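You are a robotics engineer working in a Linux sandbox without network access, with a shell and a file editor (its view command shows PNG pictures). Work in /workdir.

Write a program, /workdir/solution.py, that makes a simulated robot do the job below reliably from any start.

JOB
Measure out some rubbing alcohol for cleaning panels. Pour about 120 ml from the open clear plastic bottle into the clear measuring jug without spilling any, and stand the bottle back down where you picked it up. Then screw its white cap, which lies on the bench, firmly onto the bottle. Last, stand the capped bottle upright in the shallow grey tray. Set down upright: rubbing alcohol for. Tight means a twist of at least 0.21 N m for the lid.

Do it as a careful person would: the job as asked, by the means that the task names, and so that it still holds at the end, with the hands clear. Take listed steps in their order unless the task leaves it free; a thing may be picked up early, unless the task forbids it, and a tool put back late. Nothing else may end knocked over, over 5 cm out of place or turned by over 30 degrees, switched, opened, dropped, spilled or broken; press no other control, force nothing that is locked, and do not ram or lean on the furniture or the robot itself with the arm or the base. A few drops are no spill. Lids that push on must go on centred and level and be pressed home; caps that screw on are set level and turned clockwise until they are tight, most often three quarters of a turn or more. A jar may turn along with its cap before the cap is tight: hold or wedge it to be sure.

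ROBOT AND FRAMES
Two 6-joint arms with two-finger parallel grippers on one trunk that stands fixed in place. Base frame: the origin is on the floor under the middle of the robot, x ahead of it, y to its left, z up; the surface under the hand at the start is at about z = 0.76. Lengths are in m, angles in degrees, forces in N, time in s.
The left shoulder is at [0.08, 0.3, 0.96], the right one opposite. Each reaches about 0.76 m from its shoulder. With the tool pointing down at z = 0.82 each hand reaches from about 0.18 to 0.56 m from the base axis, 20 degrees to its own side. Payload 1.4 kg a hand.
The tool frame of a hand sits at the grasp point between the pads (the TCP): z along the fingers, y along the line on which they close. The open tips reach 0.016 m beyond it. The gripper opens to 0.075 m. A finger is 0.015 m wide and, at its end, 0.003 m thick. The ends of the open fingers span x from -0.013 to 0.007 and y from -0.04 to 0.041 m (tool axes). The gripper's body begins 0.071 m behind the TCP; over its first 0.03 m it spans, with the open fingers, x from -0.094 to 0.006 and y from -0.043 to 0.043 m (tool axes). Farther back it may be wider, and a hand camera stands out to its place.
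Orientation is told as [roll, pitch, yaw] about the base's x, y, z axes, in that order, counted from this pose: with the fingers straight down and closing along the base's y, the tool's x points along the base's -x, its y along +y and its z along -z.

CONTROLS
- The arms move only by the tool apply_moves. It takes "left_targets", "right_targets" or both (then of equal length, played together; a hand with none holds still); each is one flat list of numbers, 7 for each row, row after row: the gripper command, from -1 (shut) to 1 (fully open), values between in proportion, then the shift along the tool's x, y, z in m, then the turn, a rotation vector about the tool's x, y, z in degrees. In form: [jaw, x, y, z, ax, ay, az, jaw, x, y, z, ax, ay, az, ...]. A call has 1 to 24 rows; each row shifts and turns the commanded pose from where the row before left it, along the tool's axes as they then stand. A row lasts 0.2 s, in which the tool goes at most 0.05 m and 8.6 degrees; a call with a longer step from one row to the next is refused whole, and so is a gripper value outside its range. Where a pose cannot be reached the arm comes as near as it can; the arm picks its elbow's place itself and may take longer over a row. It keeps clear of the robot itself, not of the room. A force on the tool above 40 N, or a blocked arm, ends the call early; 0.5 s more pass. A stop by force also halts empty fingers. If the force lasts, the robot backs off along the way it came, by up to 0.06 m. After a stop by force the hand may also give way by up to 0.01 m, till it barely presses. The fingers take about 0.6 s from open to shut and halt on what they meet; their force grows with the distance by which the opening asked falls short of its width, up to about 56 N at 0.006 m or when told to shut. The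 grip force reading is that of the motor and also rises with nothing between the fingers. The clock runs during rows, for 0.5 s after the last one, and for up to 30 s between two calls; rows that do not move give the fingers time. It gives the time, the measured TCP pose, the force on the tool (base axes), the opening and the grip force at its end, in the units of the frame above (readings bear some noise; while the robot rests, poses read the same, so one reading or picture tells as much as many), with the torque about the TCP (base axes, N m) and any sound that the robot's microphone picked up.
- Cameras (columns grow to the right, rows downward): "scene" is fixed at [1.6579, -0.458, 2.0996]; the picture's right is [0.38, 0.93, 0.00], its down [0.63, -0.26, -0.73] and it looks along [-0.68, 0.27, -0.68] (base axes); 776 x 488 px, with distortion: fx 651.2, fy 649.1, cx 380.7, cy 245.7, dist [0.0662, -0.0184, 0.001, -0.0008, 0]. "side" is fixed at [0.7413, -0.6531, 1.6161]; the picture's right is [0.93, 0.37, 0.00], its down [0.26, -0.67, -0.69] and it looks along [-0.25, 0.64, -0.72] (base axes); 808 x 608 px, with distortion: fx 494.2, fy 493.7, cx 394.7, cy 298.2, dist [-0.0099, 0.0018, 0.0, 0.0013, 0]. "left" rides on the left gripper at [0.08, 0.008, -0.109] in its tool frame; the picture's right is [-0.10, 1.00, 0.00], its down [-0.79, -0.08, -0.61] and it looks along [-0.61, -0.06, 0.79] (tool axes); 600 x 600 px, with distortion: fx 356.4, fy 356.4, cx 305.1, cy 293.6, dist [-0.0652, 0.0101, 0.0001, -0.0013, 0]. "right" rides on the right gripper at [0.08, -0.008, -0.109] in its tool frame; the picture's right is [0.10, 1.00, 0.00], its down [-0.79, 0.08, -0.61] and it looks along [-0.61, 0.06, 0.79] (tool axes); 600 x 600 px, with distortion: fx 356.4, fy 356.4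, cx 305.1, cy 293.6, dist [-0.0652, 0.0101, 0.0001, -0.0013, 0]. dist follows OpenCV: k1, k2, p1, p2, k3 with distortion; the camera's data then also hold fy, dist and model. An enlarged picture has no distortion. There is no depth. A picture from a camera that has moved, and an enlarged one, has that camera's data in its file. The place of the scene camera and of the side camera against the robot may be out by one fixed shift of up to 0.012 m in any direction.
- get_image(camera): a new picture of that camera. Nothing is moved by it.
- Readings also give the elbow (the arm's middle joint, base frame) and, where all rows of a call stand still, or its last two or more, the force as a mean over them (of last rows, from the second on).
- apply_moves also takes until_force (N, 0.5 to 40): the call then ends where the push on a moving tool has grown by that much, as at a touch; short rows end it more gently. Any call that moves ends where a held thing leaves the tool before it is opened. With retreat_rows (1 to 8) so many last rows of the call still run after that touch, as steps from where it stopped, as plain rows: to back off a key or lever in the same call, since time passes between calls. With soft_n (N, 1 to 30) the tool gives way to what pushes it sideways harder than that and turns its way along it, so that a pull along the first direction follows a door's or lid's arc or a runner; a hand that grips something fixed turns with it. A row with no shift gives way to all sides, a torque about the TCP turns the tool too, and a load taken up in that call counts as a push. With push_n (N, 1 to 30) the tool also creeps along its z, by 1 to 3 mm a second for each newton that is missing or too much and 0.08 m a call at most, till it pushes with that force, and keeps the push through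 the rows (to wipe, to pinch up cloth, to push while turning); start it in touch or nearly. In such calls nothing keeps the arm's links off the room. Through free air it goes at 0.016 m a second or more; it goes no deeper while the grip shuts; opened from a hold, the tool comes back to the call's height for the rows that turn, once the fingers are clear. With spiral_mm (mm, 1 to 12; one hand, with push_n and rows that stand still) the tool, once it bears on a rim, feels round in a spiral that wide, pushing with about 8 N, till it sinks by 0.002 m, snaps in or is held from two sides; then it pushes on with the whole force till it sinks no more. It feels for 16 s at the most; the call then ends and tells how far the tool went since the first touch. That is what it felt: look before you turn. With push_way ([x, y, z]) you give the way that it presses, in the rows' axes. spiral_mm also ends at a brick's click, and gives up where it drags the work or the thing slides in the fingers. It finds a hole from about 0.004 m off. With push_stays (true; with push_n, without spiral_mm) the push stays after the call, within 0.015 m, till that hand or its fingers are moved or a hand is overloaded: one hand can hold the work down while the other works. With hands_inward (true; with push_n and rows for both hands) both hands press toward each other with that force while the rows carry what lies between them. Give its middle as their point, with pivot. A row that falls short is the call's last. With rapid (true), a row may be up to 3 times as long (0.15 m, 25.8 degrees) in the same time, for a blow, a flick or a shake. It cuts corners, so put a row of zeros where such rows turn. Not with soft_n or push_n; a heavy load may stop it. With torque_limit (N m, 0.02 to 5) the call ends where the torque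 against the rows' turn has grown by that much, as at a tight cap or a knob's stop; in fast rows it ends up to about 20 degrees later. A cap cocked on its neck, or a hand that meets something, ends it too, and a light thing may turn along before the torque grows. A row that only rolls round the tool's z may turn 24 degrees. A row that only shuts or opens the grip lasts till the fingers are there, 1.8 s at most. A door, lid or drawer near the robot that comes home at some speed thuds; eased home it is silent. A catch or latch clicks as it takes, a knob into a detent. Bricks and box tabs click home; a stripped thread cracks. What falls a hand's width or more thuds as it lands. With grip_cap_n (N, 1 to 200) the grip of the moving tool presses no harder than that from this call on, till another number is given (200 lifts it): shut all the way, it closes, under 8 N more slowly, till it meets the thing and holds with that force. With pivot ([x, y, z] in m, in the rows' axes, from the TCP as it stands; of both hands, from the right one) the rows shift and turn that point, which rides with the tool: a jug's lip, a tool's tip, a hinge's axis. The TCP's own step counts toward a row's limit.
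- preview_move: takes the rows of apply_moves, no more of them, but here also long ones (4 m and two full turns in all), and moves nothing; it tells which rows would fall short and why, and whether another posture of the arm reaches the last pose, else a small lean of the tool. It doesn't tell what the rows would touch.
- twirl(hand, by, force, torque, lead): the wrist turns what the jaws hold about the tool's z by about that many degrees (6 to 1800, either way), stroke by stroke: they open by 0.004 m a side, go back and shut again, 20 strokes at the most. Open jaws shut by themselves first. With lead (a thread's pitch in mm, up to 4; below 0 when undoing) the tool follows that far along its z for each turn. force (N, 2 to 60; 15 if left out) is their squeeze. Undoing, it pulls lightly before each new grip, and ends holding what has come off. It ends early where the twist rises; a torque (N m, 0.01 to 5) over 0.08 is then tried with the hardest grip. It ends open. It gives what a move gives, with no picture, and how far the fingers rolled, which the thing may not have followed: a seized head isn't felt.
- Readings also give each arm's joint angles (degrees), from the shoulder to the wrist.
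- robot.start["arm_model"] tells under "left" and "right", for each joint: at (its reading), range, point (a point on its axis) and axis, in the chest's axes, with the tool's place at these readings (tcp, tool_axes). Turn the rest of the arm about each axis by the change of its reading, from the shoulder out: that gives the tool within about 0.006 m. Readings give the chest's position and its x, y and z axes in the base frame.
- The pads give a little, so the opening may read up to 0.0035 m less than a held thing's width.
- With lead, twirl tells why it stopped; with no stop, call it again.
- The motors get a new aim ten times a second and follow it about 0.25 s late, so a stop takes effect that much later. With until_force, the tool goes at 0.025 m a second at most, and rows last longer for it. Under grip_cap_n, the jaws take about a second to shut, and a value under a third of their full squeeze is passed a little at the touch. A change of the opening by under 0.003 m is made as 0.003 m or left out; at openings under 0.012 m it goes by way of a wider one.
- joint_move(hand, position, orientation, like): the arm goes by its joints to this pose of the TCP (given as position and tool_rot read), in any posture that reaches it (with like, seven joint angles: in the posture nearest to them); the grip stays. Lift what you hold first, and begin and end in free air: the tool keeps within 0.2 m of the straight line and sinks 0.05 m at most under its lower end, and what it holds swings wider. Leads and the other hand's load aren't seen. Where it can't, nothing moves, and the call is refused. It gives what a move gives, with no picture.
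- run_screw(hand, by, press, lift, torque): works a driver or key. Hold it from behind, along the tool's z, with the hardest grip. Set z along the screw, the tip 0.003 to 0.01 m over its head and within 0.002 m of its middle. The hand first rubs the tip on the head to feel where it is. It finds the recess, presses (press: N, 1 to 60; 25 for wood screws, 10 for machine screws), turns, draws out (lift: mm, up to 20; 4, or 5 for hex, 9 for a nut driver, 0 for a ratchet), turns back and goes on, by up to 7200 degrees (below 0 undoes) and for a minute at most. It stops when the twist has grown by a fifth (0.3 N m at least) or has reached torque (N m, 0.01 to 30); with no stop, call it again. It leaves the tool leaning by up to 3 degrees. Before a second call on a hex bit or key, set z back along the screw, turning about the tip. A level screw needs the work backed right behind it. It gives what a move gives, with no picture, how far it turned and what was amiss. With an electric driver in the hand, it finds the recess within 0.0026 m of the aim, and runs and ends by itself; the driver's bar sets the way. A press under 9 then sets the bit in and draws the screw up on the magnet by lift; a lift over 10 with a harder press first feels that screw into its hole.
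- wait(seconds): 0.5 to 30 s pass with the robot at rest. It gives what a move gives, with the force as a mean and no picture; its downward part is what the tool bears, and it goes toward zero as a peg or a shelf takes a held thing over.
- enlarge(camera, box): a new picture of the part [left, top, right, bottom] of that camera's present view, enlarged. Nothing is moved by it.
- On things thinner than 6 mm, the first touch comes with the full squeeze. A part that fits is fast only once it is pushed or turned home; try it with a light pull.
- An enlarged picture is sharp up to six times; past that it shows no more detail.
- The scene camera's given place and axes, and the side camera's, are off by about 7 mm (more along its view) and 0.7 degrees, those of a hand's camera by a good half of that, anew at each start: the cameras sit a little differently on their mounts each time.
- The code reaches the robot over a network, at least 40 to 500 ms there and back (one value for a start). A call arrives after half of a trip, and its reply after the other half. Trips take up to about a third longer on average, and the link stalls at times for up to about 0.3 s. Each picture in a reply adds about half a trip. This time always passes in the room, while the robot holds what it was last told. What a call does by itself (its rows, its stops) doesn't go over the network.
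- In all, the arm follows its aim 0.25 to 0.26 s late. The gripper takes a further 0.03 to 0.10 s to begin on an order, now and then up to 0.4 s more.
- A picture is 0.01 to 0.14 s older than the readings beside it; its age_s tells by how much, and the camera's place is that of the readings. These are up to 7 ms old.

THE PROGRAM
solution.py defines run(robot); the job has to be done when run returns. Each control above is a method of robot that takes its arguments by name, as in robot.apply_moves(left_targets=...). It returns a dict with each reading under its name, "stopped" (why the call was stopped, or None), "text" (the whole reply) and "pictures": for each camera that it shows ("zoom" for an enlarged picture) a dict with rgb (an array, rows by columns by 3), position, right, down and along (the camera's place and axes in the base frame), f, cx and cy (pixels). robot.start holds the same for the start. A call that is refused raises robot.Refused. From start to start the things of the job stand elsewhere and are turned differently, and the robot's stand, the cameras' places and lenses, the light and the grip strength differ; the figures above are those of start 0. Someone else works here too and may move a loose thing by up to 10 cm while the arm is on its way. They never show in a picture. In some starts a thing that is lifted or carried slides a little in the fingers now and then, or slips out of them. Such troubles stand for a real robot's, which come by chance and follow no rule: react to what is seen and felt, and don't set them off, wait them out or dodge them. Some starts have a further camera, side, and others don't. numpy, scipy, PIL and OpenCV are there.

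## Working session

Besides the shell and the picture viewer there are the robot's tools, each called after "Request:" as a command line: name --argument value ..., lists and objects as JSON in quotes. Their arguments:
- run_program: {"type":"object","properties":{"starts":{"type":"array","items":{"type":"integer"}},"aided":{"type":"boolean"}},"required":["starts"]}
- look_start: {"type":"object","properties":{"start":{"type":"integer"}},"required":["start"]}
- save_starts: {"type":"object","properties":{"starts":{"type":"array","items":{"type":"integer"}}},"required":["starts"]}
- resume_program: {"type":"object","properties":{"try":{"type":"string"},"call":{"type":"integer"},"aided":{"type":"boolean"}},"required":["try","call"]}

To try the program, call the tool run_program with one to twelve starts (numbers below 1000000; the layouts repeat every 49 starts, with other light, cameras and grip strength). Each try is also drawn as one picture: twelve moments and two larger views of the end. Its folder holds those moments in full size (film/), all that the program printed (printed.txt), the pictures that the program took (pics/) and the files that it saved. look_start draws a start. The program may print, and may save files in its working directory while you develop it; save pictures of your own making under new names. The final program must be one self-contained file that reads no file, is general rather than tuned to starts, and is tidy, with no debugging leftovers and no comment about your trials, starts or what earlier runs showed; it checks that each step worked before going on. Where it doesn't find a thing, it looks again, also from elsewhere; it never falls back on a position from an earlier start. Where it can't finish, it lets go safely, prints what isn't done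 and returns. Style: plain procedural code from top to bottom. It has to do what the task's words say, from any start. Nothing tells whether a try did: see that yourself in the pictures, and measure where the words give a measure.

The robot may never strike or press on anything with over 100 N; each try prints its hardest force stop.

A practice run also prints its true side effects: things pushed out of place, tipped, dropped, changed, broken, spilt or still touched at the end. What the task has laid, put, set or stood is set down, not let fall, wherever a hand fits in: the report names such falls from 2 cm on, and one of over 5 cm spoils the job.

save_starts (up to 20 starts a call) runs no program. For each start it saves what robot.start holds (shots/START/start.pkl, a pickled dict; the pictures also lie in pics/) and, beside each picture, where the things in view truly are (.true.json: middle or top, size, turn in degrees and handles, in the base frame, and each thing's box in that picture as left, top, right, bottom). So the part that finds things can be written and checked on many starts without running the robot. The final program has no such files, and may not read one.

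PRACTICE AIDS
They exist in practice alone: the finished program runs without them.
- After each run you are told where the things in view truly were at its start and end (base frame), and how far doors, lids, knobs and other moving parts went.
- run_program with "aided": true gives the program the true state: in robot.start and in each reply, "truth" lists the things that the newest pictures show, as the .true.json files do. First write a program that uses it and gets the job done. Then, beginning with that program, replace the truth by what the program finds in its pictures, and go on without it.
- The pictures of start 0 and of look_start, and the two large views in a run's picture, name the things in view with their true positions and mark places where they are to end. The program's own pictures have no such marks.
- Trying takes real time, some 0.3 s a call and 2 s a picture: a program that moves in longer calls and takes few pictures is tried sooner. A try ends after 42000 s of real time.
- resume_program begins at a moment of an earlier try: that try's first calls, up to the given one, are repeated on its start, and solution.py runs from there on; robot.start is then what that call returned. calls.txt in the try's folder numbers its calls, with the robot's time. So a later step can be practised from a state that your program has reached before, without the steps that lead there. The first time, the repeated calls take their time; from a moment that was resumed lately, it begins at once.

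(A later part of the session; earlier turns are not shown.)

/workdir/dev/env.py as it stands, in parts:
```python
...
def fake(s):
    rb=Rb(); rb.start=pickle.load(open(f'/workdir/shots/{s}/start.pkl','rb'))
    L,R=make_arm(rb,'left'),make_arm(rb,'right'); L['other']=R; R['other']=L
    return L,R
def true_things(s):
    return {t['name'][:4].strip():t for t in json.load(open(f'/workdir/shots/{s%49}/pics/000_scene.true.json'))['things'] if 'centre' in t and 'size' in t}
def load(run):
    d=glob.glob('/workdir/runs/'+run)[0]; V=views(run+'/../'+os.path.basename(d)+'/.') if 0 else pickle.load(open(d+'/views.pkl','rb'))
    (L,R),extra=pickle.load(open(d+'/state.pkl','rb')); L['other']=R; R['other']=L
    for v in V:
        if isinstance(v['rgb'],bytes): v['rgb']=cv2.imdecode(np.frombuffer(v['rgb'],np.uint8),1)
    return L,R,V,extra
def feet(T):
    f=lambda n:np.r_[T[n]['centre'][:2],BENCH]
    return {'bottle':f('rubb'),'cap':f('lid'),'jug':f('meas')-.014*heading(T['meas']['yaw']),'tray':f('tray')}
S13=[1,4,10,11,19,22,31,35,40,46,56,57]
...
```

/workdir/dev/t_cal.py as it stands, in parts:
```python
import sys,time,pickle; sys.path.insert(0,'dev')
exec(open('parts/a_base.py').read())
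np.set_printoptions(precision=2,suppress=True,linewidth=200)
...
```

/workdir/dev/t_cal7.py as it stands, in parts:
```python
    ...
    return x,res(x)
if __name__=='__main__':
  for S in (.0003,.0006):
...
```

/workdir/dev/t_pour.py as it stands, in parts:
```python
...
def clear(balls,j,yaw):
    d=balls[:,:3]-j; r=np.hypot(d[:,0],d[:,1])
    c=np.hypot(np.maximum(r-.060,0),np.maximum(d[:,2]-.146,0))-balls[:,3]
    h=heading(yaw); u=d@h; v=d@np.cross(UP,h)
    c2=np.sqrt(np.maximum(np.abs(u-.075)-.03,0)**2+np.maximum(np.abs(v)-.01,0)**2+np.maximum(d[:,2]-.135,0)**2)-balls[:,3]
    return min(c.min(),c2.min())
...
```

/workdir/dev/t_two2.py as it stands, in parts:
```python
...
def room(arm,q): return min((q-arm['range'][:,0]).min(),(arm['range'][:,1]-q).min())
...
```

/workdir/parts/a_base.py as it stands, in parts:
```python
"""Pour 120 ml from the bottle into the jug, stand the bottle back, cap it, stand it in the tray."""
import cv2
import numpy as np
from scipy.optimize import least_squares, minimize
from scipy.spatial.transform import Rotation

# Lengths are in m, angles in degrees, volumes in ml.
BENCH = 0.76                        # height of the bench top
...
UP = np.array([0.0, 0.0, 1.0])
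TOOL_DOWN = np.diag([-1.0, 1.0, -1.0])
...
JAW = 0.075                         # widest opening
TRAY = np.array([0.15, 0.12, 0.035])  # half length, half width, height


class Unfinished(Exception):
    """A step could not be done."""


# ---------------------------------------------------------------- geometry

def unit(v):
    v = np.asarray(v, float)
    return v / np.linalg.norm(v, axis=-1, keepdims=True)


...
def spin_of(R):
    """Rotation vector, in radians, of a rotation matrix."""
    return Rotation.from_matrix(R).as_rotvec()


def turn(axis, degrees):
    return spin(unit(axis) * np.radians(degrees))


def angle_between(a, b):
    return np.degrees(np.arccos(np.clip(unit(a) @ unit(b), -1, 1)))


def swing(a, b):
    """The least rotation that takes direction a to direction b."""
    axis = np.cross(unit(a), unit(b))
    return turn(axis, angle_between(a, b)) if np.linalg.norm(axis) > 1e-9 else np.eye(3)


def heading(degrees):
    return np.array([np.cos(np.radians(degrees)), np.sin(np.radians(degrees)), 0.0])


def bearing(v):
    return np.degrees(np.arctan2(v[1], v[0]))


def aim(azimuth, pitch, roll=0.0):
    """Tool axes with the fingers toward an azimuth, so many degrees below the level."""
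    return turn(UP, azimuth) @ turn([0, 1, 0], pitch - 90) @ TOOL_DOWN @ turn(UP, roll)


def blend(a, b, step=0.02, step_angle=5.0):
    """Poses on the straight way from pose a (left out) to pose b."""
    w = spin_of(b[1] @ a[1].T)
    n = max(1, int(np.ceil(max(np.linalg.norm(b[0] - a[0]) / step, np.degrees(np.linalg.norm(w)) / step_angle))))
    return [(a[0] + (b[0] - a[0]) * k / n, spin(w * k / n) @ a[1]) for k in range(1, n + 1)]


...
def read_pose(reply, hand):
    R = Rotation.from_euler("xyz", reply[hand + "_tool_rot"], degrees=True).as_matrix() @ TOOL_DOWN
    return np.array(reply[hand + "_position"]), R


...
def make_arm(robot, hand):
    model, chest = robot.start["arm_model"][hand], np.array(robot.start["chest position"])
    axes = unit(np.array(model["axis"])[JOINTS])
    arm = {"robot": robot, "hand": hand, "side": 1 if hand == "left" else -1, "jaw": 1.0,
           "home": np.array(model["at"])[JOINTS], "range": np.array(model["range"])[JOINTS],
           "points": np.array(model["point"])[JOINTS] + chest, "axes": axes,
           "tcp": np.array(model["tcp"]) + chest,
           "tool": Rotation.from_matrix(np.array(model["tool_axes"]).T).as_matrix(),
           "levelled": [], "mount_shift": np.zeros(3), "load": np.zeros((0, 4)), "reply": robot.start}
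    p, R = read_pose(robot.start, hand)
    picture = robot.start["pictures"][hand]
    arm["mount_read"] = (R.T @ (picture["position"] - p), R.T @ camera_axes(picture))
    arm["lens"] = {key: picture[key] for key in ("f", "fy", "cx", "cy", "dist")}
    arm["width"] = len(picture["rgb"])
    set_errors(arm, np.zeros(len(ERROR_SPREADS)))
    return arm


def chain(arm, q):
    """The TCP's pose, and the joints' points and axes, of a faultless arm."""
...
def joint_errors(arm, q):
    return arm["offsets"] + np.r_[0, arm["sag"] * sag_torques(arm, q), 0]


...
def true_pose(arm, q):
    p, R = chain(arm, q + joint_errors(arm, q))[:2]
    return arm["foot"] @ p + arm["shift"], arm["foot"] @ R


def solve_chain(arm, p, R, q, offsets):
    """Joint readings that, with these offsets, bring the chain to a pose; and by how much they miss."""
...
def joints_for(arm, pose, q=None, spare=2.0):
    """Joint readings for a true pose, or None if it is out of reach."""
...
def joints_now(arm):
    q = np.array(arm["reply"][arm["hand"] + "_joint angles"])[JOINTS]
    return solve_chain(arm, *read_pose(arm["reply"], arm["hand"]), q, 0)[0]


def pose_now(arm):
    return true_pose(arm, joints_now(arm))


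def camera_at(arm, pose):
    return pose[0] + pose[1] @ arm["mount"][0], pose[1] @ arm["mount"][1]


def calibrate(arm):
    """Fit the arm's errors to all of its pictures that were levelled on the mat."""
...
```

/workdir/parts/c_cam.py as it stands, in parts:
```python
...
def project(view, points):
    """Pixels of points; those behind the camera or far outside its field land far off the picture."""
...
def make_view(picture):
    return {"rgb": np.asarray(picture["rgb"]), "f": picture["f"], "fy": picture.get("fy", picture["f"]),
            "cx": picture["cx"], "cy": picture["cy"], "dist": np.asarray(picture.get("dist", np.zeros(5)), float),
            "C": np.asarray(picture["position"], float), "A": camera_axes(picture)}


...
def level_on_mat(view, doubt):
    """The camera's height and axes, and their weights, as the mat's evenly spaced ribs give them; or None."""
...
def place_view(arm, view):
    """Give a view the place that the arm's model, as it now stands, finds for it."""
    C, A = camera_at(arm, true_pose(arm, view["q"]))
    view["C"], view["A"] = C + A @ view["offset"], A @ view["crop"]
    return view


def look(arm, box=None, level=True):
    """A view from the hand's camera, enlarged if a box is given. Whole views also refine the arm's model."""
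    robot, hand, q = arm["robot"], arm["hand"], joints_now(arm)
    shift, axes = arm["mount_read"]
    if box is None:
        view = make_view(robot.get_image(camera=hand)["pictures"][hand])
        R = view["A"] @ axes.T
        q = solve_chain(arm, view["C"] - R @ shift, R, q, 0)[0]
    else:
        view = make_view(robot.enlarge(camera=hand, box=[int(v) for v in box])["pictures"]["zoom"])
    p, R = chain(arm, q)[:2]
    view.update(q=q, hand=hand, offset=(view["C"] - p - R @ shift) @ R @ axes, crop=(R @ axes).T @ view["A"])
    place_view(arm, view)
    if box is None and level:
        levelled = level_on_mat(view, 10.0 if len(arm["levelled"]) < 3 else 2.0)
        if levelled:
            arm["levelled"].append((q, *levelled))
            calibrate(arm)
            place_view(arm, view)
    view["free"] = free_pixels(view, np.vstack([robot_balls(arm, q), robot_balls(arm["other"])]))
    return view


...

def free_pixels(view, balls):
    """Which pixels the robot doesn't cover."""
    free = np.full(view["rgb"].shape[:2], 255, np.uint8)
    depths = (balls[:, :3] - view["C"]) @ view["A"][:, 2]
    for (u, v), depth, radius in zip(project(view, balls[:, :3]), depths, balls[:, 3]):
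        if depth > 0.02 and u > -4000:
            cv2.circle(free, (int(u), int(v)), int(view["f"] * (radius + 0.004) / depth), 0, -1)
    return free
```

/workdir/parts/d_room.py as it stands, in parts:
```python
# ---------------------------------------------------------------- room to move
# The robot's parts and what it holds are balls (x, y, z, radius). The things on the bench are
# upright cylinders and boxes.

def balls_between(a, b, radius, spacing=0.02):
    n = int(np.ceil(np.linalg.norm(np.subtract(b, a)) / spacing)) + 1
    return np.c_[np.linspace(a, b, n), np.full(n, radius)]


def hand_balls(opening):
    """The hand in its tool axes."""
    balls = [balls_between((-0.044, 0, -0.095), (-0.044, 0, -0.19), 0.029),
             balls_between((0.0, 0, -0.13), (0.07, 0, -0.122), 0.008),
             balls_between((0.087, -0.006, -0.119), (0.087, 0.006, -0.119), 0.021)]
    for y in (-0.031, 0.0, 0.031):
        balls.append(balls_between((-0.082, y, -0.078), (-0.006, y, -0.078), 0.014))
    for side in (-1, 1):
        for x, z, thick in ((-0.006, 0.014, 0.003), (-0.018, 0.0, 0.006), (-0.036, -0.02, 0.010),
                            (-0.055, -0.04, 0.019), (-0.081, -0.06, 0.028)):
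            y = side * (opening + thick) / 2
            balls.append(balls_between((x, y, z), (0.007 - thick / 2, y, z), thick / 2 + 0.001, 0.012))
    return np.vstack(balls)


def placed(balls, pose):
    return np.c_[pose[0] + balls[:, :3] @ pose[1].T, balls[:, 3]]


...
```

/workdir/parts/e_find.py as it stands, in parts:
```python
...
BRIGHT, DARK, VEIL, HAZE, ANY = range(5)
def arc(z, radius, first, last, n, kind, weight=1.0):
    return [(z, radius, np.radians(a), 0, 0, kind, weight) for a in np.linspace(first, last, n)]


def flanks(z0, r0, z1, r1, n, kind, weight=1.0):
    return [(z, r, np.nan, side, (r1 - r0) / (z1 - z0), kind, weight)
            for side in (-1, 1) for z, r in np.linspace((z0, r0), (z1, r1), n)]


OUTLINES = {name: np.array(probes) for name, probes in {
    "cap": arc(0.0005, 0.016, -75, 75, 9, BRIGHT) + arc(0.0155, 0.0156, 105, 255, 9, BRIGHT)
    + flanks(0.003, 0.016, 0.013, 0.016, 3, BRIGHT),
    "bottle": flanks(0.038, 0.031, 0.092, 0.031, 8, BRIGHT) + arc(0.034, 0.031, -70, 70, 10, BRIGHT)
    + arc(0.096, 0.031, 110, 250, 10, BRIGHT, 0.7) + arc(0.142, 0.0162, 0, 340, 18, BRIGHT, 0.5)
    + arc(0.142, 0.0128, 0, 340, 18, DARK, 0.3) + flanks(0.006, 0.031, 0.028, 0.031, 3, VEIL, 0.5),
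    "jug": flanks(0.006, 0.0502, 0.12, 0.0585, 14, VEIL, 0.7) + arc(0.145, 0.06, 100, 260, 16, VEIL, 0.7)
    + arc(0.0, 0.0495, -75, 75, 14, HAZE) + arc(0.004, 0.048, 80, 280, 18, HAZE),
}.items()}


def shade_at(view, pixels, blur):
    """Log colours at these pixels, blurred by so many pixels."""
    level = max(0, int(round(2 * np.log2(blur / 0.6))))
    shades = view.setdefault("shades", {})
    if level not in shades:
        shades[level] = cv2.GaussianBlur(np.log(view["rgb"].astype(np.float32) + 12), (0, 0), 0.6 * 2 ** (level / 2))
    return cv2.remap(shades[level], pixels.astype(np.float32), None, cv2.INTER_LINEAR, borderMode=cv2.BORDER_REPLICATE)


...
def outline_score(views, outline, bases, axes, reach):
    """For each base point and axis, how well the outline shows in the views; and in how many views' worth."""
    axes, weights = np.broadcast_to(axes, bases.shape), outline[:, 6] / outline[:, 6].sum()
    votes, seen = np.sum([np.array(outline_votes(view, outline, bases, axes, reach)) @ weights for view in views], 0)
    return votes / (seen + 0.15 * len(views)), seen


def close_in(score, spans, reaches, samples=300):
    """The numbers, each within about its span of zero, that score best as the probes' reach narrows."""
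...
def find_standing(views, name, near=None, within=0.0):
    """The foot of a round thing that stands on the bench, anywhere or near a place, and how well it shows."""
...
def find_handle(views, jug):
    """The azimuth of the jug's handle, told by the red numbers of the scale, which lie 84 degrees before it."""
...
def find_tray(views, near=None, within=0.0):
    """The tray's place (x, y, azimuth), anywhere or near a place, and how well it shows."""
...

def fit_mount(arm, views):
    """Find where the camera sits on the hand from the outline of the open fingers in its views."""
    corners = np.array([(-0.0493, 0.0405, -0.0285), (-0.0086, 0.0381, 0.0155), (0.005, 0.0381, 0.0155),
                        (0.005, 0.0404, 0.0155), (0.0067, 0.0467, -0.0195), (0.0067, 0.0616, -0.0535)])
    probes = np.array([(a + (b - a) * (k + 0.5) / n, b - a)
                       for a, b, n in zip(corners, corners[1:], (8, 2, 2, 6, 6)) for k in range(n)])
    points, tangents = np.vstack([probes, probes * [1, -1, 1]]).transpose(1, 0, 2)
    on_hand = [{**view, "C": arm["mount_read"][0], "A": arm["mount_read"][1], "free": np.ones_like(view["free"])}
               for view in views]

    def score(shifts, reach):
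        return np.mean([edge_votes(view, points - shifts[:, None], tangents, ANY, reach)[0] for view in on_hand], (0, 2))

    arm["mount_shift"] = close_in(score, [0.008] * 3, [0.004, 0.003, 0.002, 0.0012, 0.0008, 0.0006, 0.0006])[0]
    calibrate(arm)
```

View /workdir/v/a.png

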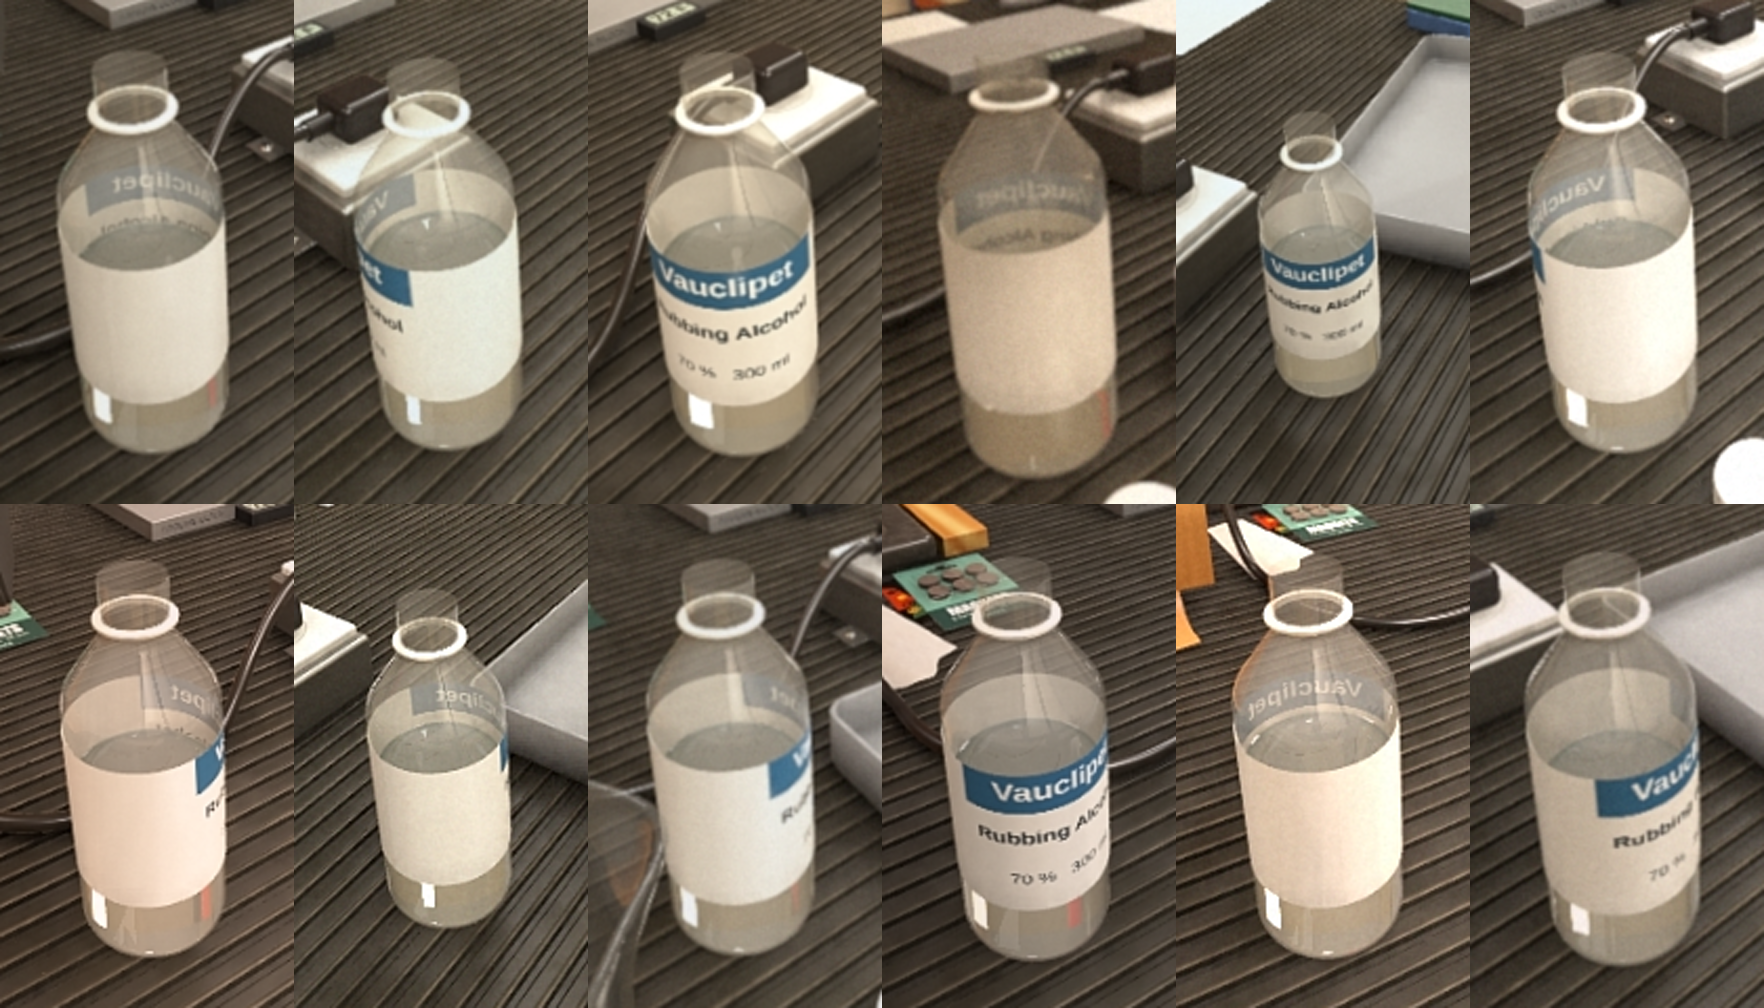

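```bash
cd /workdir && python3 - <<'E'
import pickle
s=pickle.load(open('shots/0/start.pkl','rb')); print({k:(v if k!='rgb' else v.shape) for k,v in s['pictures']['left'].items()})
E
ls runs/010_start0/pics | head; cat runs/010_start0/pics/$(ls runs/010_start0/pics | grep zoom.json | head -1); head -c 1500 shots/0/pics/000_scene.true.json
```

```text
{'position': array([0.3184, 0.3074, 1.0034]), 'right': array([ 0.1029,  0.9946, -0.0086]), 'down': array([ 0.7848, -0.076 ,  0.615 ]), 'along': array([ 0.611 , -0.07  , -0.7885]), 'f': 356.4, 'cx': 305.1, 'cy': 293.6, 'fy': 356.4, 'dist': array([-0.0652,  0.0101,  0.0001, -0.0013,  0.    ]), 'model': 'radial', 'age_s': 0.041, 'rgb': (600, 600, 3)}
053_zoom.json
053_zoom.png
066_right.json
066_right.png
067_zoom.json
067_zoom.png
070_zoom.json
070_zoom.png
071_zoom.json
071_zoom.png
{"position": [0.4409, -0.0354, 0.9316], "right": [-0.9498, 0.312, -0.0242], "down": [0.0481, 0.2218, 0.9739], "along": [0.3093, 0.9238, -0.2256], "f": 1713.4, "cx": 365.7, "cy": 684.3, "age_s": 0.013}{"time_s": 0.0, "things": [{"name": "rubbing alcohol bottle", "centre": [0.474, 0.085, 0.839], "size": [0.062, 0.062, 0.158], "yaw": -140.0, "tilt": 0, "foot_top_z": [0.76, 0.918], "box": [395, 232, 419, 283]}, {"name": "measuring jug", "centre": [0.569, 0.324, 0.832], "size": [0.173, 0.12, 0.145], "yaw": -126.0, "tilt": 0, "foot_top_z": [0.76, 0.905], "handles": [[0.522, 0.26, 0.84]], "box": [468, 226, 536, 284]}, {"name": "tray for finished work", "top": [0.5, -0.27, 0.764], "size": [0.284, 0.224], "yaw": -90.0}, {"name": "tray for finished work", "centre": [0.5, -0.27, 0.777], "size": [0.3, 0.24, 0.035], "yaw": -90.0, "tilt": 0, "foot_top_z": [0.76, 0.795], "box": [221, 265, 354, 365]}, {"name": "lid", "centre": [0.48, -0.03, 0.768], "size": [0.032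, 0.032, 0.016], "yaw": -90.0, "tilt": 0, "foot_top_z": [0.76, 0.776], "box": [364, 280, 375, 292]}, {"name": "press plug", "centre": [0.715, -0.25, 0.814], "size": [0.034, 0.04, 0.045], "yaw": -180.0, "tilt": 0, "foot_top_z": [0.791, 0.836], "box": [307, 351, 333, 371]}]}
```

```bash
cd /workdir && cp -r parts v/parts_old && python3 - <<'E'
import re
p='parts/a_base.py'; s=open(p).read()
s=s.replace('''import cv2
import numpy as np
from scipy.optimize import least_squares, minimize
from scipy.spatial.transform import Rotation
''','''import time
from functools import lru_cache

import cv2
import numpy as np
from scipy.optimize import least_squares, minimize
from scipy.spatial.distance import cdist
from scipy.spatial.transform import Rotation
''')
s=s.replace('''TRAY = np.array([0.15, 0.12, 0.035])  # half length, half width, height


class Unfinished(Exception):
    """A step could not be done."""
''','''TRAY = np.array([0.15, 0.12, 0.035])  # half length, half width, height
TRAY_FLOOR = 0.004
JUG_RIM, JUG_FLOOR = 0.145, 0.004   # heights over the jug's foot
LIP, COLLAR = 0.158, 0.142          # heights over the bottle's foot
CAP_HOME = 0.146                    # height over the bottle's foot of the rim of a cap that is screwed down
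DOSE = 120.0


class Setback(Exception):
    """Something is not as a step needs it; the step has to be begun again."""
''')
s=s.replace('''           "levelled": [], "mount_shift": np.zeros(3), "load": np.zeros((0, 4)), "reply": robot.start}''','''           "levelled": [], "mount_shift": np.zeros(3), "held": None, "reply": robot.start}''')
s=s.replace('''    arm["width"] = len(picture["rgb"])
''','''    arm["width"] = len(picture["rgb"])
    arm["sent"] = joints_now(arm)
''')
open(p,'w').write(s)
E
cat > parts/b_move.py <<'E'


# ---------------------------------------------------------------- moving
# The joints are soft, so the command leads the arm. arm["sent"] is the posture last commanded.

def gap(arm):
    return arm["reply"][arm["hand"] + "_finger_gap"]


def take_reply(arm, reply):
    """Note the newest readings, and make sure that both hands still have what they held."""
    arm["reply"] = arm["other"]["reply"] = reply
    for each in (arm, arm["other"]):
        held = each["held"]
        if held and gap(each) < held["width"] - 0.008:
            each["held"] = None
            raise Setback(f"the {held['name']} slipped out of the fingers")


def wait(arm, seconds):
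    take_reply(arm, arm["robot"].wait(seconds=seconds))


def lead_now(arm):
    return arm["sent"] - joints_now(arm)


def command(arm, postures, **options):
    """Command these postures, one row each. Returns whether a torque limit ended the move."""
    p, R = chain(arm, arm["sent"])[:2]
    rows = []
    for q in postures:
        for p_next, R_next in blend((p, R), chain(arm, q)[:2], 0.048, 8.4):
            rows.append((q, [arm["jaw"], *(R.T @ (p_next - p)), *np.degrees(spin_of(R.T @ R_next))]))
            p, R = p_next, R_next
    for first in range(0, len(rows), 24):
        batch = rows[first:first + 24]
        targets = {arm["hand"] + "_targets": [float(v) for _, row in batch for v in row]}
        arm["reply"] = reply = arm["robot"].apply_moves(**targets, **options)
        arm["sent"] = joints_now(arm) if reply["stopped"] else batch[-1][0]
        take_reply(arm, reply)
        if reply["stopped"]:
            if "torque_limit" in options and "torque" in reply["stopped"]:
                return True
            raise Setback(reply["stopped"])
    return False


def play(arm, postures, **options):
    """Take the arm through postures; the command keeps the lead that it has."""
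    return command(arm, np.array(postures) + lead_now(arm), **options)


def postures_along(arm, poses, q=None, spare=0.5):
    """Postures for one pose after another, or None if any is out of reach."""
    postures = []
    for pose in poses:
        q = joints_for(arm, pose, q, spare)
        if q is None:
            return None
        postures.append(q)
    return postures


def follow(arm, poses, **options):
    postures = postures_along(arm, poses, joints_now(arm))
    if postures is None:
        raise Setback(f"the {arm['hand']} hand cannot reach where it has to go")
    return play(arm, postures, **options)


def move(arm, pose, step=0.015):
    """Move the tool on a straight line."""
    follow(arm, blend(pose_now(arm), pose, step))


def settle(arm, pose, within=0.0015, tries=3):
    """Take out what the joints' friction and sag have left of the way to a pose."""
    for _ in range(tries):
        p, R = pose_now(arm)
        if np.linalg.norm(p - pose[0]) < within and np.linalg.norm(spin_of(R @ pose[1].T)) < 0.015:
            break
        move(arm, pose, 0.008)


def joint_line(arm, q_from, q_to, step=0.03, step_angle=7.0):
    """Postures on the straight way in joint space, close enough together to be rows."""
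    coarse = [chain(arm, q_from + (q_to - q_from) * k / 6)[:2] for k in range(7)]
    n = 6 * max(max(np.linalg.norm(b[0] - a[0]) / step, np.degrees(np.linalg.norm(spin_of(b[1] @ a[1].T))) / step_angle)
                for a, b in zip(coarse, coarse[1:]))
    n = max(1, int(np.ceil(n)))
    return [q_from + (q_to - q_from) * k / n for k in range(1, n + 1)]


def set_jaw(arm, opening, **options):
    arm["jaw"] = float(np.clip(2 * opening / JAW - 1, -1, 1))
    command(arm, [arm["sent"]] * 4, **options)
E
python3 - <<'E'
p='/workdir/parts/c_cam.py'; s=open(p).read()
a=s.index('def look(arm'); b=s.index('def free_pixels')
s=s[:a]+'''def look(arm, box=None):
    """A view from the hand's camera, enlarged if a box is given."""
    robot, hand, q = arm["robot"], arm["hand"], joints_now(arm)
    shift, axes = arm["mount_read"]
    reply = robot.get_image(camera=hand) if box is None else robot.enlarge(camera=hand, box=[int(v) for v in box])
    picture = reply["pictures"][hand if box is None else "zoom"]
    view = make_view(picture)
    if box is None:
        R = view["A"] @ axes.T
        q = solve_chain(arm, view["C"] - R @ shift, R, q, 0)[0]
    p, R = chain(arm, q)[:2]
    view.update(q=q, hand=hand, offset=(view["C"] - p - R @ shift) @ R @ axes, crop=(R @ axes).T @ view["A"],
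                free=np.ones(view["rgb"].shape[:2], np.uint8), time=reply["t"] - picture["age_s"])
    return place_view(arm, view)


def look_closely(arm, point, radius):
    """An enlarged view of a ball of this radius round a point."""
    C, A = camera_at(arm, pose_now(arm))
    half = np.clip(arm["lens"]["f"] * radius / ((point - C) @ A[:, 2]), 50, 280)
    u, v = np.clip(project({**arm["lens"], "C": C, "A": A}, point), half, arm["width"] - 1 - half)
    return look(arm, [u - half, v - half, u + half, v + half])


def look_at_bench(arm):
    """A whole view with the robot masked out. It also refines the arm's model."""
    view = look(arm)
    levelled = level_on_mat(view, 10.0 if len(arm["levelled"]) < 3 else 2.0)
    if levelled:
        arm["levelled"].append((view["q"], *levelled))
        calibrate(arm)
        place_view(arm, view)
    view["free"] = free_pixels(view, np.vstack([robot_balls(arm, view["q"]), robot_balls(arm["other"])]))
    return view


'''+s[b:]
open(p,'w').write(s)

p='/workdir/parts/d_room.py'; s=open(p).read()
s=s.replace('''# The robot's parts and what it holds are balls (x, y, z, radius). The things on the bench are
# upright cylinders and boxes.
''','''# The robot's parts and what it holds are balls (x, y, z, radius). The things on the bench are sets
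# of upright posts (x, y, radius, height). room[name] is the foot and the azimuth of a thing that
# stands in a known place.

POSTS = {"bottle": [(0, 0, 0.031, 0.125), (0, 0, 0.018, 0.164)],
         "cap": [(0, 0, 0.016, 0.016)],
         "jug": [(0, 0, 0.062, 0.147), (-0.058, 0, 0.014, 0.147), (0.083, 0, 0.02, 0.142)],
         "tray": [(a * (TRAY[0] - 0.006), b * (TRAY[1] - 0.006), 0.008, TRAY[2])
                  for k in np.linspace(-1, 1, 21) for a, b in ((k, 1), (k, -1), (1, k), (-1, k))]}

''')
s=s.replace('def hand_balls(','@lru_cache(maxsize=None)\ndef hand_balls(')
a=s.index('def placed(')
s=s[:a]+'''def load_balls(held):
    """What a hand holds, in its tool axes."""
    if held is None:
        return np.zeros((0, 4))
    if held["name"] == "cap":
        balls = np.array([(0, 0, 0.012, 0.018)])
    else:
        balls = np.vstack([balls_between((0, 0, 0.032), (0, 0, 0.108), 0.032), [(0, 0, 0.15, 0.02)],
                           [(*(0.024 * heading(a) + 0.009 * UP), 0.009) for a in range(0, 360, 45)]])
    return placed(balls, (held["foot"], swing(UP, held["axis"])))


def placed(balls, pose):
    return np.c_[pose[0] + balls[:, :3] @ pose[1].T, balls[:, 3]]


def robot_balls(arm, q=None):
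    """An arm with its hand and what it holds, in a posture or as it stands."""
    q = joints_now(arm) if q is None else q
    p, R, points, axes = chain(arm, q + joint_errors(arm, q))
    hand = np.vstack([hand_balls(round(gap(arm), 3)), load_balls(arm["held"])])
    balls = np.vstack([balls_between(points[1], points[2], 0.042, 0.04), balls_between(points[2], points[3], 0.04, 0.03),
                       balls_between(points[3], points[4] + 0.028 * axes[4], 0.04, 0.03), placed(hand, (p, R))])
    return placed(balls, (arm["shift"], arm["foot"]))


def room_round(balls, room, others, without=None):
    """The least distance from these balls to the things on the bench, to other balls and to the bench.

    The bench's height is well known, so the hand may come closer to it than to the rest.
    """
    distances = [balls[:, 2] - BENCH + 0.015, (cdist(balls[:, :3], others[:, :3]) - others[:, 3]).min(1)]
    for name, place in room.items():
        if name != without:
            posts = np.array(POSTS[name])
            middles = place["foot"] + posts[:, :2] @ turn(UP, place["azimuth"]).T[:2]
            beside = np.maximum(cdist(balls[:, :2], middles[:, :2]) - posts[:, 2], 0)
            distances.append(np.hypot(beside, np.maximum(balls[:, 2:3] - middles[:, 2] - posts[:, 3], 0)).min(1))
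    return (np.min(distances, 0) - balls[:, 3]).min()


def clearance(arm, room, postures, without=None):
    balls = np.vstack([robot_balls(arm, q) for q in postures])
    return room_round(balls, room, robot_balls(arm["other"]), without)


def first_good(options, enough, least):
    """Of (clearance, option) pairs, the first option that is clear enough, else the clearest; or None."""
    best = (least, None)
    for pair in options:
        if pair[0] >= enough:
            return pair[1]
        best = max(best, pair, key=lambda each: each[0])
    return best[1]


def rest_posture(arm):
    return joints_for(arm, (np.array([0.32, 0.36 * arm["side"], 1.08]), aim(-20 * arm["side"], 60)))


def raised(arm, q):
    """A posture above this one, in which the arm clears everything on the bench."""
    p, R = true_pose(arm, q)
    balls = robot_balls(arm, q)
    rise = max(0, BENCH + 0.2 - (balls[:, 2] - balls[:, 3]).min())
    outward = heading(bearing(p - arm["points"][0]))
    for back in (0, 0.04, 0.08, 0.12, 0.16, -0.04):
        above = joints_for(arm, (p + rise * UP - back * outward, R), q)
        if above is not None:
            return above
    return q


def go(arm, room, goal):
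    """Take the arm to a posture by a way that is free."""
    start = joints_now(arm)
    ends = clearance(arm, room, [start, goal])
    above_start, above_goal = raised(arm, start), raised(arm, goal)
    detours = [[], [above_start], [above_goal], [above_start, above_goal]]
    if arm["held"] is None:
        detours.append([above_start, rest_posture(arm), above_goal])

    def ways():
        for detour in detours:
            stops = [start, *detour, goal]
            way = [q for a, b in zip(stops, stops[1:]) for q in joint_line(arm, a, b, 0.018 if arm["held"] else 0.03)]
            yield clearance(arm, room, way), way

    way = first_good(ways(), min(0.03, ends - 0.2 * abs(ends)), min(0.008, ends - 0.003))
    if way is None:
        raise Setback(f"the {arm['hand']} arm has no free way")
    play(arm, way)


def go_to(arm, room, pose):
    goal = joints_for(arm, pose)
    if goal is None:
        raise Setback(f"the {arm['hand']} hand cannot reach where it has to go")
    go(arm, room, goal)
    settle(arm, pose, 0.003)


def back_out(arm, room, name):
    """Take the open hand straight away from a thing."""
    p, R = pose_now(arm)
    back = -heading(bearing(R[:, 2]))
    ways = [postures_along(arm, blend((p, R), (p + a * back + b * UP, R), 0.012), joints_now(arm))
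            for a, b in ((0.075, 0.035), (0.06, 0.07), (0.03, 0.1), (0, 0.11), (0.04, 0.04))]
    way = first_good(((clearance(arm, room, way[1:], name), way) for way in ways if way), 0.016, -1)
    if way is None:
        raise Setback(f"the {arm['hand']} hand cannot back out")
    play(arm, way)
'''
open(p,'w').write(s)
E
cat > dev/t_single.py <<'E'
exec(open('/workdir/dev/env.py').read())
for s in S13:
    L,R,V,e=load(f'013_start{s}'); F=feet(e['truth'])
    v=place_view(R,[v for v in V if v['tag']=='watch'][0])
    p,sc=find_standing([v],'jug',F['jug'],.012); p2,sc2=find_standing([v],'jug',F['jug'],.13)
    sp=np.mgrid[-.13:.131:.006,-.13:.131:.006].reshape(2,-1).T; sp=sp[np.hypot(*sp.T)>.05]; sp=np.c_[sp,0*sp[:,0]]+F['jug']
    i=outline_score([v],OUTLINES['jug'],sp,UP,.007)[0].argmax()
    out=f"{s} jug {((p-F['jug'])*1000).round()} {sc:.2f} wide {((p2-F['jug'])*1000).round()} false %.2f"%find_standing([v],'jug',sp[i],.01)[1]
    v=place_view(L,[v for v in V if v['tag']=='peek'][0]); T=np.r_[F['tray'][:2],e['truth']['tray']['yaw']]
    p,sc=find_standing([v],'cap',F['cap'],.012); out+=f"  cap {((p-F['cap'])*1000).round()} {sc:.2f}"
    p,sc=find_tray([v],T,.12); out+=f" tray {((p-T)*[1000,1000,1]).round()} {sc:.2f}"
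    for a in (L,R):
        W=[place_view(a,v) for v in V if v['tag']=='cal' and v['hand']==a['hand']]
        out+=' |'
        for n in ('bottle','cap','jug'):
            p,sc=find_standing(W,n); out+=' %.0f/%.2f'%(np.linalg.norm(p-F[n])*1000,sc)
        out+=' h%d'%((find_handle(W,p)-e['truth']['meas']['yaw']+180)%360-180)
        p,sc=find_tray(W); out+=' %.0f/%.2f'%(np.linalg.norm((p-T)[:2])*1000,sc)
    print(out,flush=True)
E
python3 dev/t_single.py
```

```text
1 jug [0. 5. 0.] 0.41 wide [0. 5. 0.] false 0.26  cap [ 3. -0.  0.] 0.43 tray [ 5. -4. -0.] 0.51 | 1/0.38 1/0.53 3/0.36 h-18 54/0.18 | 1/0.44 0/0.61 5/0.31 h3 3/0.48
4 jug [5. 4. 0.] 0.38 wide [-1.  2.  0.] false 0.27  cap [-6. -7.  0.] 0.00 tray [-14. -17. -12.] 0.28 | 1/0.31 1/0.56 4/0.44 h-3 12/0.35 | 1/0.42 2/0.59 4/0.36 h-3 42/0.42
10 jug [ 7. -2.  0.] 0.32 wide [ 6. -2.  0.] false 0.22  cap [-6. -7.  0.] 0.00 tray [ 6. -2.  1.] 0.51 | 2/0.35 2/0.49 3/0.41 h21 7/0.39 | 1/0.45 1/0.61 3/0.35 h3 3/0.48
11 jug [-2.  3.  0.] 0.37 wide [-2.  3.  0.] false 0.25  cap [ 3. -1.  0.] 0.65 tray [ 8. -4.  0.] 0.54 | 4/0.36 5/0.54 8/0.37 h32 4/0.37 | 1/0.42 1/0.61 3/0.27 h-10 2/0.52
19 jug [-4. -2.  0.] 0.41 wide [-4. -1.  0.] false 0.24  cap [-6. -7.  0.] 0.00 tray [ 1. -4. -1.] 0.54 | 4/0.19 2/0.44 1/0.38 h1 147/0.18 | 9/0.39 8/0.58 7/0.38 h-5 8/0.44
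22 jug [2. 3. 0.] 0.38 wide [2. 3. 0.] false 0.26  cap [1. 1. 0.] 0.64 tray [-1. -2. -0.] 0.55 | 1/0.40 1/0.51 4/0.36 h2 6/0.41 | 1/0.41 2/0.52 2/0.37 h-4 2/0.49
31 jug [ 6. 10.  0.] 0.41 wide [ 6. 10.  0.] false 0.40  cap [2. 2. 0.] 0.62 tray [ 3. -3.  1.] 0.53 | 1/0.42 1/0.58 3/0.34 h0 3/0.41 | 2/0.44 4/0.55 3/0.31 h-3 2/0.51
35 jug [6. 2. 0.] 0.43 wide [5. 1. 0.] false 0.17  cap [-6. -7.  0.] 0.00 tray [ 9. -2. -1.] 0.35 | 3/0.19 3/0.59 4/0.40 h0 42/0.31 | 1/0.45 2/0.56 5/0.39 h-3 1/0.45
40 jug [1. 3. 0.] 0.44 wide [1. 3. 0.] false 0.24  cap [-0.  1.  0.] 0.64 tray [ 2.  0. -0.] 0.55 | 2/0.43 1/0.55 2/0.43 h-3 8/0.36 | 0/0.41 1/0.51 3/0.38 h-45 1/0.52
46 jug [-2. -0.  0.] 0.38 wide [-2. -1.  0.] false 0.28  cap [-0. -0.  0.] 0.63 tray [ 1. -3.  0.] 0.50 | 1/0.43 1/0.54 5/0.31 h-17 7/0.37 | 1/0.36 2/0.59 4/0.33 h-2 3/0.50
56 jug [-0.  1.  0.] 0.32 wide [-0.  1.  0.] false 0.26  cap [0. 2. 0.] 0.63 tray [ 3. -2. -1.] 0.49 | 2/0.31 3/0.47 5/0.29 h-5 5/0.33 | 2/0.27 2/0.59 3/0.23 h1 3/0.48
57 jug [6. 9. 0.] 0.42 wide [6. 9. 0.] false 0.41  cap [-6. -7.  0.] 0.00 tray [33. 31. 93.] 0.33 | 3/0.36 1/0.58 5/0.31 h-9 111/0.24 | 2/0.42 3/0.44 4/0.33 h-3 3/0.54
```

```bash
cd /workdir && python3 - <<'E'
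p='/workdir/parts/e_find.py'; s=open(p).read()
s=s.replace('''    + arc(0.0, 0.0495, -75, 75, 14, HAZE) + arc(0.004, 0.048, 80, 280, 18, HAZE),
''','''    + arc(0.0, 0.0495, -75, 75, 14, HAZE) + arc(0.004, 0.048, 80, 280, 18, HAZE),
    "near bottle": flanks(0.006, 0.031, 0.104, 0.031, 16, ANY) + flanks(0.112, 0.0286, 0.134, 0.0154, 4, ANY, 0.7)
    + arc(0.034, 0.031, -60, 60, 12, ANY) + arc(0.096, 0.031, -60, 60, 12, ANY) + arc(0.1425, 0.0162, -80, 80, 10, ANY),
    "near cap": arc(0.0, 0.016, -80, 80, 20, BRIGHT) + arc(0.016, 0.0156, 110, 250, 12, BRIGHT, 0.7)
    + flanks(0.002, 0.016, 0.013, 0.016, 8, BRIGHT),
    "collar": arc(0.1413, 0.016, -85, 85, 20, BRIGHT) + arc(0.1428, 0.016, 95, 125, 4, BRIGHT)
    + arc(0.1428, 0.016, 235, 265, 4, BRIGHT) + arc(0.143, 0.013, -70, 70, 12, DARK, 0.5),
    "jug foot": arc(0.0, 0.0495, -70, 70, 20, BRIGHT) + arc(JUG_FLOOR, 0.048, -70, 70, 20, BRIGHT)
    + flanks(0.006, 0.0502, 0.05, 0.0535, 8, VEIL),
''')
a=s.index('def fit_mount')
s=s[:a]+'''def find(views, name, near=None):
    """Where a thing stands, anywhere or as far from a place as it may have been moved; None if it isn't seen."""
    if name == "tray":
        place, score = find_tray(views, near and np.r_[near["foot"][:2], near["azimuth"]], 0.12)
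        foot, azimuth = np.r_[place[:2], BENCH], place[2]
    else:
        foot, score = find_standing(views, name, near and near["foot"], 0.12)
        azimuth = find_handle(views, foot) if name == "jug" else 0.0
    return {"foot": foot, "azimuth": azimuth} if score > SURE[name] else None


def fit_outline(view, name, foot, axis, spans, reaches):
    """The foot and axis of a round thing that is seen from near by, and how well it shows.

    The spans tell how far the guess may be out: sideways, in depth, along the axis, and in the lean of the axis
    (radians) sideways and in depth.
    """
    outline, spans = OUTLINES[name], np.array(spans) + 1e-9
    sideways = unit(np.cross(axis, view["C"] - foot))
    frame = np.array([sideways, np.cross(axis, sideways), axis])

    def moved(x):
        axes = unit(axis + x[:, 3:] @ frame[:2])
        return foot + x[:, :3] @ frame - outline[:, 0].mean() * (axes - axis), axes

    def score(x, reach):
        return outline_score([view], outline, *moved(x), reach)[0] - 0.01 * np.square(x / spans).sum(1)

    best, best_score = close_in(score, spans, reaches, 500)
    feet, axes = moved(best[None])
    return feet[0], axes[0], best_score


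'''+s[a:]
s=s.replace('''def shade_at(''','''SURE = {"bottle": 0.25, "cap": 0.38, "jug": 0.22, "tray": 0.33}     # the least scores that count as seen


def shade_at(''')
s=s.replace('''}.items()}


SURE''','''}.items()}
SURE''')
open(p,'w').write(s)
E
cat > parts/f_survey.py <<'E'


# ---------------------------------------------------------------- looking round

# Poses of the left hand (TCP, azimuth, pitch, roll) from which the bench is surveyed; the right hand mirrors them.
SURVEYS = [[((0.36, 0.30, 1.05), 0, 70, 0), ((0.42, 0.42, 1.04), 15, 65, 60),
            ((0.46, 0.10, 1.04), -30, 55, -60), ((0.38, 0.14, 1.04), -35, 62, 0)],
           [((0.50, 0.36, 1.02), 5, 55, 0), ((0.50, 0.20, 1.02), -25, 58, 0), ((0.40, 0.02, 1.04), -55, 52, 0)]]
# How each thing is looked at: height of the point aimed at, elevations, least distance, angle off the camera's axis.
SIGHTS = {"bottle": (0.08, (40, 30, 50, 22), 0.30, 20), "cap": (0.008, (48, 38, 30), 0.24, 20),
          "jug": (0.02, (22, 26), 0.42, 27), "tray": (0.0, (42, 32, 25), 0.46, 18)}


def survey(arms, room):
    """Find every thing whose place isn't known, with the cameras of the hands that are empty."""
    held = [arm["held"]["name"] for arm in arms if arm["held"]]
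    views = []
    for poses in SURVEYS:
        missing = [name for name in POSTS if name not in room and name not in held]
        if not missing:
            return
        for arm in (arm for arm in arms if arm["held"] is None):
            side, first = arm["side"], not arm["levelled"]
            own = []
            for p, azimuth, pitch, roll in poses:
                goal = joints_for(arm, (np.array(p) * [1, side, 1], aim(azimuth * side, pitch, roll * side)))
                if goal is not None and clearance(arm, room, [goal]) > 0.03:
                    go(arm, room, goal)
                    own.append(look_at_bench(arm))
            if first:
                fit_mount(arm, own)
            views += [place_view(arm, view) for view in own]
            go(arm, room, rest_posture(arm))
        for name in missing:
            place = find(views, name) if views else None
            if place:
                room[name] = place
    for name in POSTS:
        if name not in room and name not in held:
            raise Setback(f"the {name} is nowhere to be seen")


def viewing_posture(arm, room, name):
    """A posture from which the hand's camera has a free sight of a thing."""
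    height, elevations, least, off_axis = SIGHTS[name]
    target = room[name]["foot"] + height * UP
    radial, others = bearing(target - arm["points"][0]), robot_balls(arm["other"])

    def options():
        for distance in least + np.arange(0, 0.25, 0.04):
            for elevation in elevations:
                for azimuth in radial + arm["side"] * np.array([0, -12, 12, -25, 25, -40, 40]):
                    R = aim(azimuth, elevation + 37.7 - off_axis)
                    C = target - distance * aim(azimuth, elevation)[:, 2]
                    q = joints_for(arm, (C - R @ arm["mount"][0], R), spare=5)
                    if q is not None:
                        in_sight = room_round(balls_between(C, target + 0.01 * UP, 0.0), room, others, name)
                        yield min(clearance(arm, room, [q]) - 0.02, in_sight), q

    posture = first_good(options(), 0.03, 0.0)
    if posture is None:
        raise Setback(f"the {arm['hand']} hand finds no place from which to see the {name}")
    return posture


def still_there(arm, room, name):
    """Whether a thing in sight stands where it stood. Its place is brought up to date."""
    before = room.pop(name)
    place = find([look_at_bench(arm)], name, before)
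    if place is None:
        raise Setback(f"the {name} is not where it was")
    stayed = np.linalg.norm(place["foot"] - before["foot"]) < 0.02
    room[name] = {**place, "azimuth": before["azimuth"]} if name == "jug" else place
    return stayed


def look_up(arm, room, name):
    """Go and look at a thing, and follow it if it has been moved."""
    for _ in range(3):
        go(arm, room, viewing_posture(arm, room, name))
        if still_there(arm, room, name):
            return
    del room[name]
    raise Setback(f"the {name} is not where it was")
E
cat > parts/g_grasp.py <<'E'


# ---------------------------------------------------------------- picking up and setting down
# A grip, and likewise arm["held"], is the foot and the axis of a round thing in the tool's axes.

def grip_of(pitch, height, depth):
    """The grip with the TCP so high over a thing's foot and so far beyond its axis."""
    R = aim(0, pitch)
    return {"foot": R.T @ [-depth, 0, -height], "axis": R.T @ UP}


POURING_GRIPS = [grip_of(22, 0.072, 0.006), grip_of(17, 0.08, 0.006), grip_of(27, 0.076, 0.002)]
HOLDING_GRIPS = [grip_of(15, 0.088, -0.003), grip_of(21, 0.082, -0.004)]
CAP_GRIPS = [grip_of(50, 0.0215, -0.005), grip_of(44, 0.022, -0.005)]
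# How each thing is picked up: its width, the jaws' opening, the squeeze in N, and where the hand halts
# to look, behind and above the grasp.
PICKS = {"bottle": (0.062, JAW, 25, 0.075, 0.015), "cap": (0.032, 0.055, 25, 0.02, 0.035)}
CARRY = 0.065                       # how far a thing is lifted off the bench


def holding_pose(grip, azimuth, foot, axis=UP):
    """The pose of a hand that points to an azimuth and has a thing in this grip, at this foot and along this axis."""
    R = aim(azimuth, 0)
    R = swing(UP, axis) @ swing(R @ grip["axis"], UP) @ R
    return foot - R @ grip["foot"], R


def held_place(arm):
    p, R = pose_now(arm)
    return p + R @ arm["held"]["foot"], R @ arm["held"]["axis"]


def note_held(arm, foot, axis):
    p, R = pose_now(arm)
    arm["held"].update(foot=R.T @ (foot - p), axis=R.T @ axis)


def see_near(arm, name, foot, axis, spans):
    """The foot and axis of the bottle or the cap right before the hand's camera."""
    if name == "cap":
        view, reaches = look_closely(arm, foot + 0.008 * axis, 0.036), [0.004, 0.003, 0.002, 0.0012, 0.0008, 0.0006]
    else:
        view, reaches = look(arm), [0.004, 0.003, 0.002, 0.0015, 0.001, 0.001]
    foot, axis, score = fit_outline(view, "near " + name, foot, axis, spans, reaches)
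    if score < SURE["near " + name]:
        raise Setback(f"the {name} is not where the hand expects it")
    return foot, axis


def check_held(arm):
    """See how the thing now lies in the fingers."""
    note_held(arm, *see_near(arm, arm["held"]["name"], *held_place(arm), [0.002, 0.006, 0.008, 0.02, 0.1]))


def front_pose(name, grip, azimuth, foot):
    behind, above = PICKS[name][3:]
    return holding_pose(grip, azimuth, foot - behind * heading(azimuth) + above * UP)


def plan_grasp(arm, room, name, grips):
    """The grip and the azimuth with which the hand gets at a thing freely, or None."""
    foot = room[name]["foot"]
    radial = bearing(foot - arm["points"][0])

    def options():
        for grip in grips:
            for azimuth in radial + np.array([0, 10, -10, 20, -20, 30, -30, 40, -40, 50, -50]):
                front, grasp = front_pose(name, grip, azimuth, foot), holding_pose(grip, azimuth, foot)
                lifted = holding_pose(grip, azimuth, foot + CARRY * UP)
                way = postures_along(arm, [front, *blend(front, grasp, 0.03), lifted], spare=4)
                if way:
                    yield clearance(arm, room, way, name), (grip, azimuth)

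    return first_good(options(), 0.016, 0.004)


def pick_up(arm, room, name, grips):
    """Take a thing off the bench. Returns the place where it stood."""
    width, opening, squeeze = PICKS[name][:3]
    set_jaw(arm, opening)
    look_up(arm, room, name)
    plan = plan_grasp(arm, room, name, grips)
    if plan is None:
        raise Setback(f"the {arm['hand']} hand cannot get at the {name}")
    (grip, azimuth), foot = plan, room[name]["foot"]
    go_to(arm, room, front_pose(name, grip, azimuth, foot))
    foot = see_near(arm, name, foot, UP, [0.008, 0.008, 0.003, 0, 0])[0]
    settle(arm, front_pose(name, grip, azimuth, foot), 0.002)
    move(arm, holding_pose(grip, azimuth, foot), 0.01)
    settle(arm, holding_pose(grip, azimuth, foot))
    foot = see_near(arm, name, foot, UP, [0.005, 0.005, 0.003, 0, 0])[0]
    settle(arm, holding_pose(grip, azimuth, foot))
    free_lead = lead_now(arm)
    set_jaw(arm, 0, grip_cap_n=squeeze)
    if not width - 0.006 < gap(arm) < width + 0.003:
        raise Setback(f"the fingers did not close on the {name}")
    del room[name]
    arm["held"] = {"name": name, "width": width, "free_lead": free_lead}
    note_held(arm, foot, UP)
    for height in (0.03, CARRY):
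        move(arm, holding_pose(arm["held"], azimuth, foot + height * UP), 0.008)
    check_held(arm)
    return {"foot": np.r_[foot[:2], BENCH], "azimuth": azimuth}


def set_down(arm, room, foot, azimuth):
    """Stand what the hand holds at this place, let go of it and back out."""
    held = arm["held"]
    go_to(arm, room, holding_pose(held, azimuth, foot + CARRY * UP))
    check_held(arm)
    near = holding_pose(held, azimuth, foot + 0.008 * UP)
    move(arm, near, 0.008)
    settle(arm, near, 0.002)
    move(arm, holding_pose(held, azimuth, foot), 0.004)
    for depth in (0.002, 0.006, 0.012):
        # The command gives up the lead that carried the weight, so that the hand stays still when it opens.
        unloaded = joints_for(arm, holding_pose(held, azimuth, foot - depth * UP), joints_now(arm), 0.5)
        if unloaded is None:
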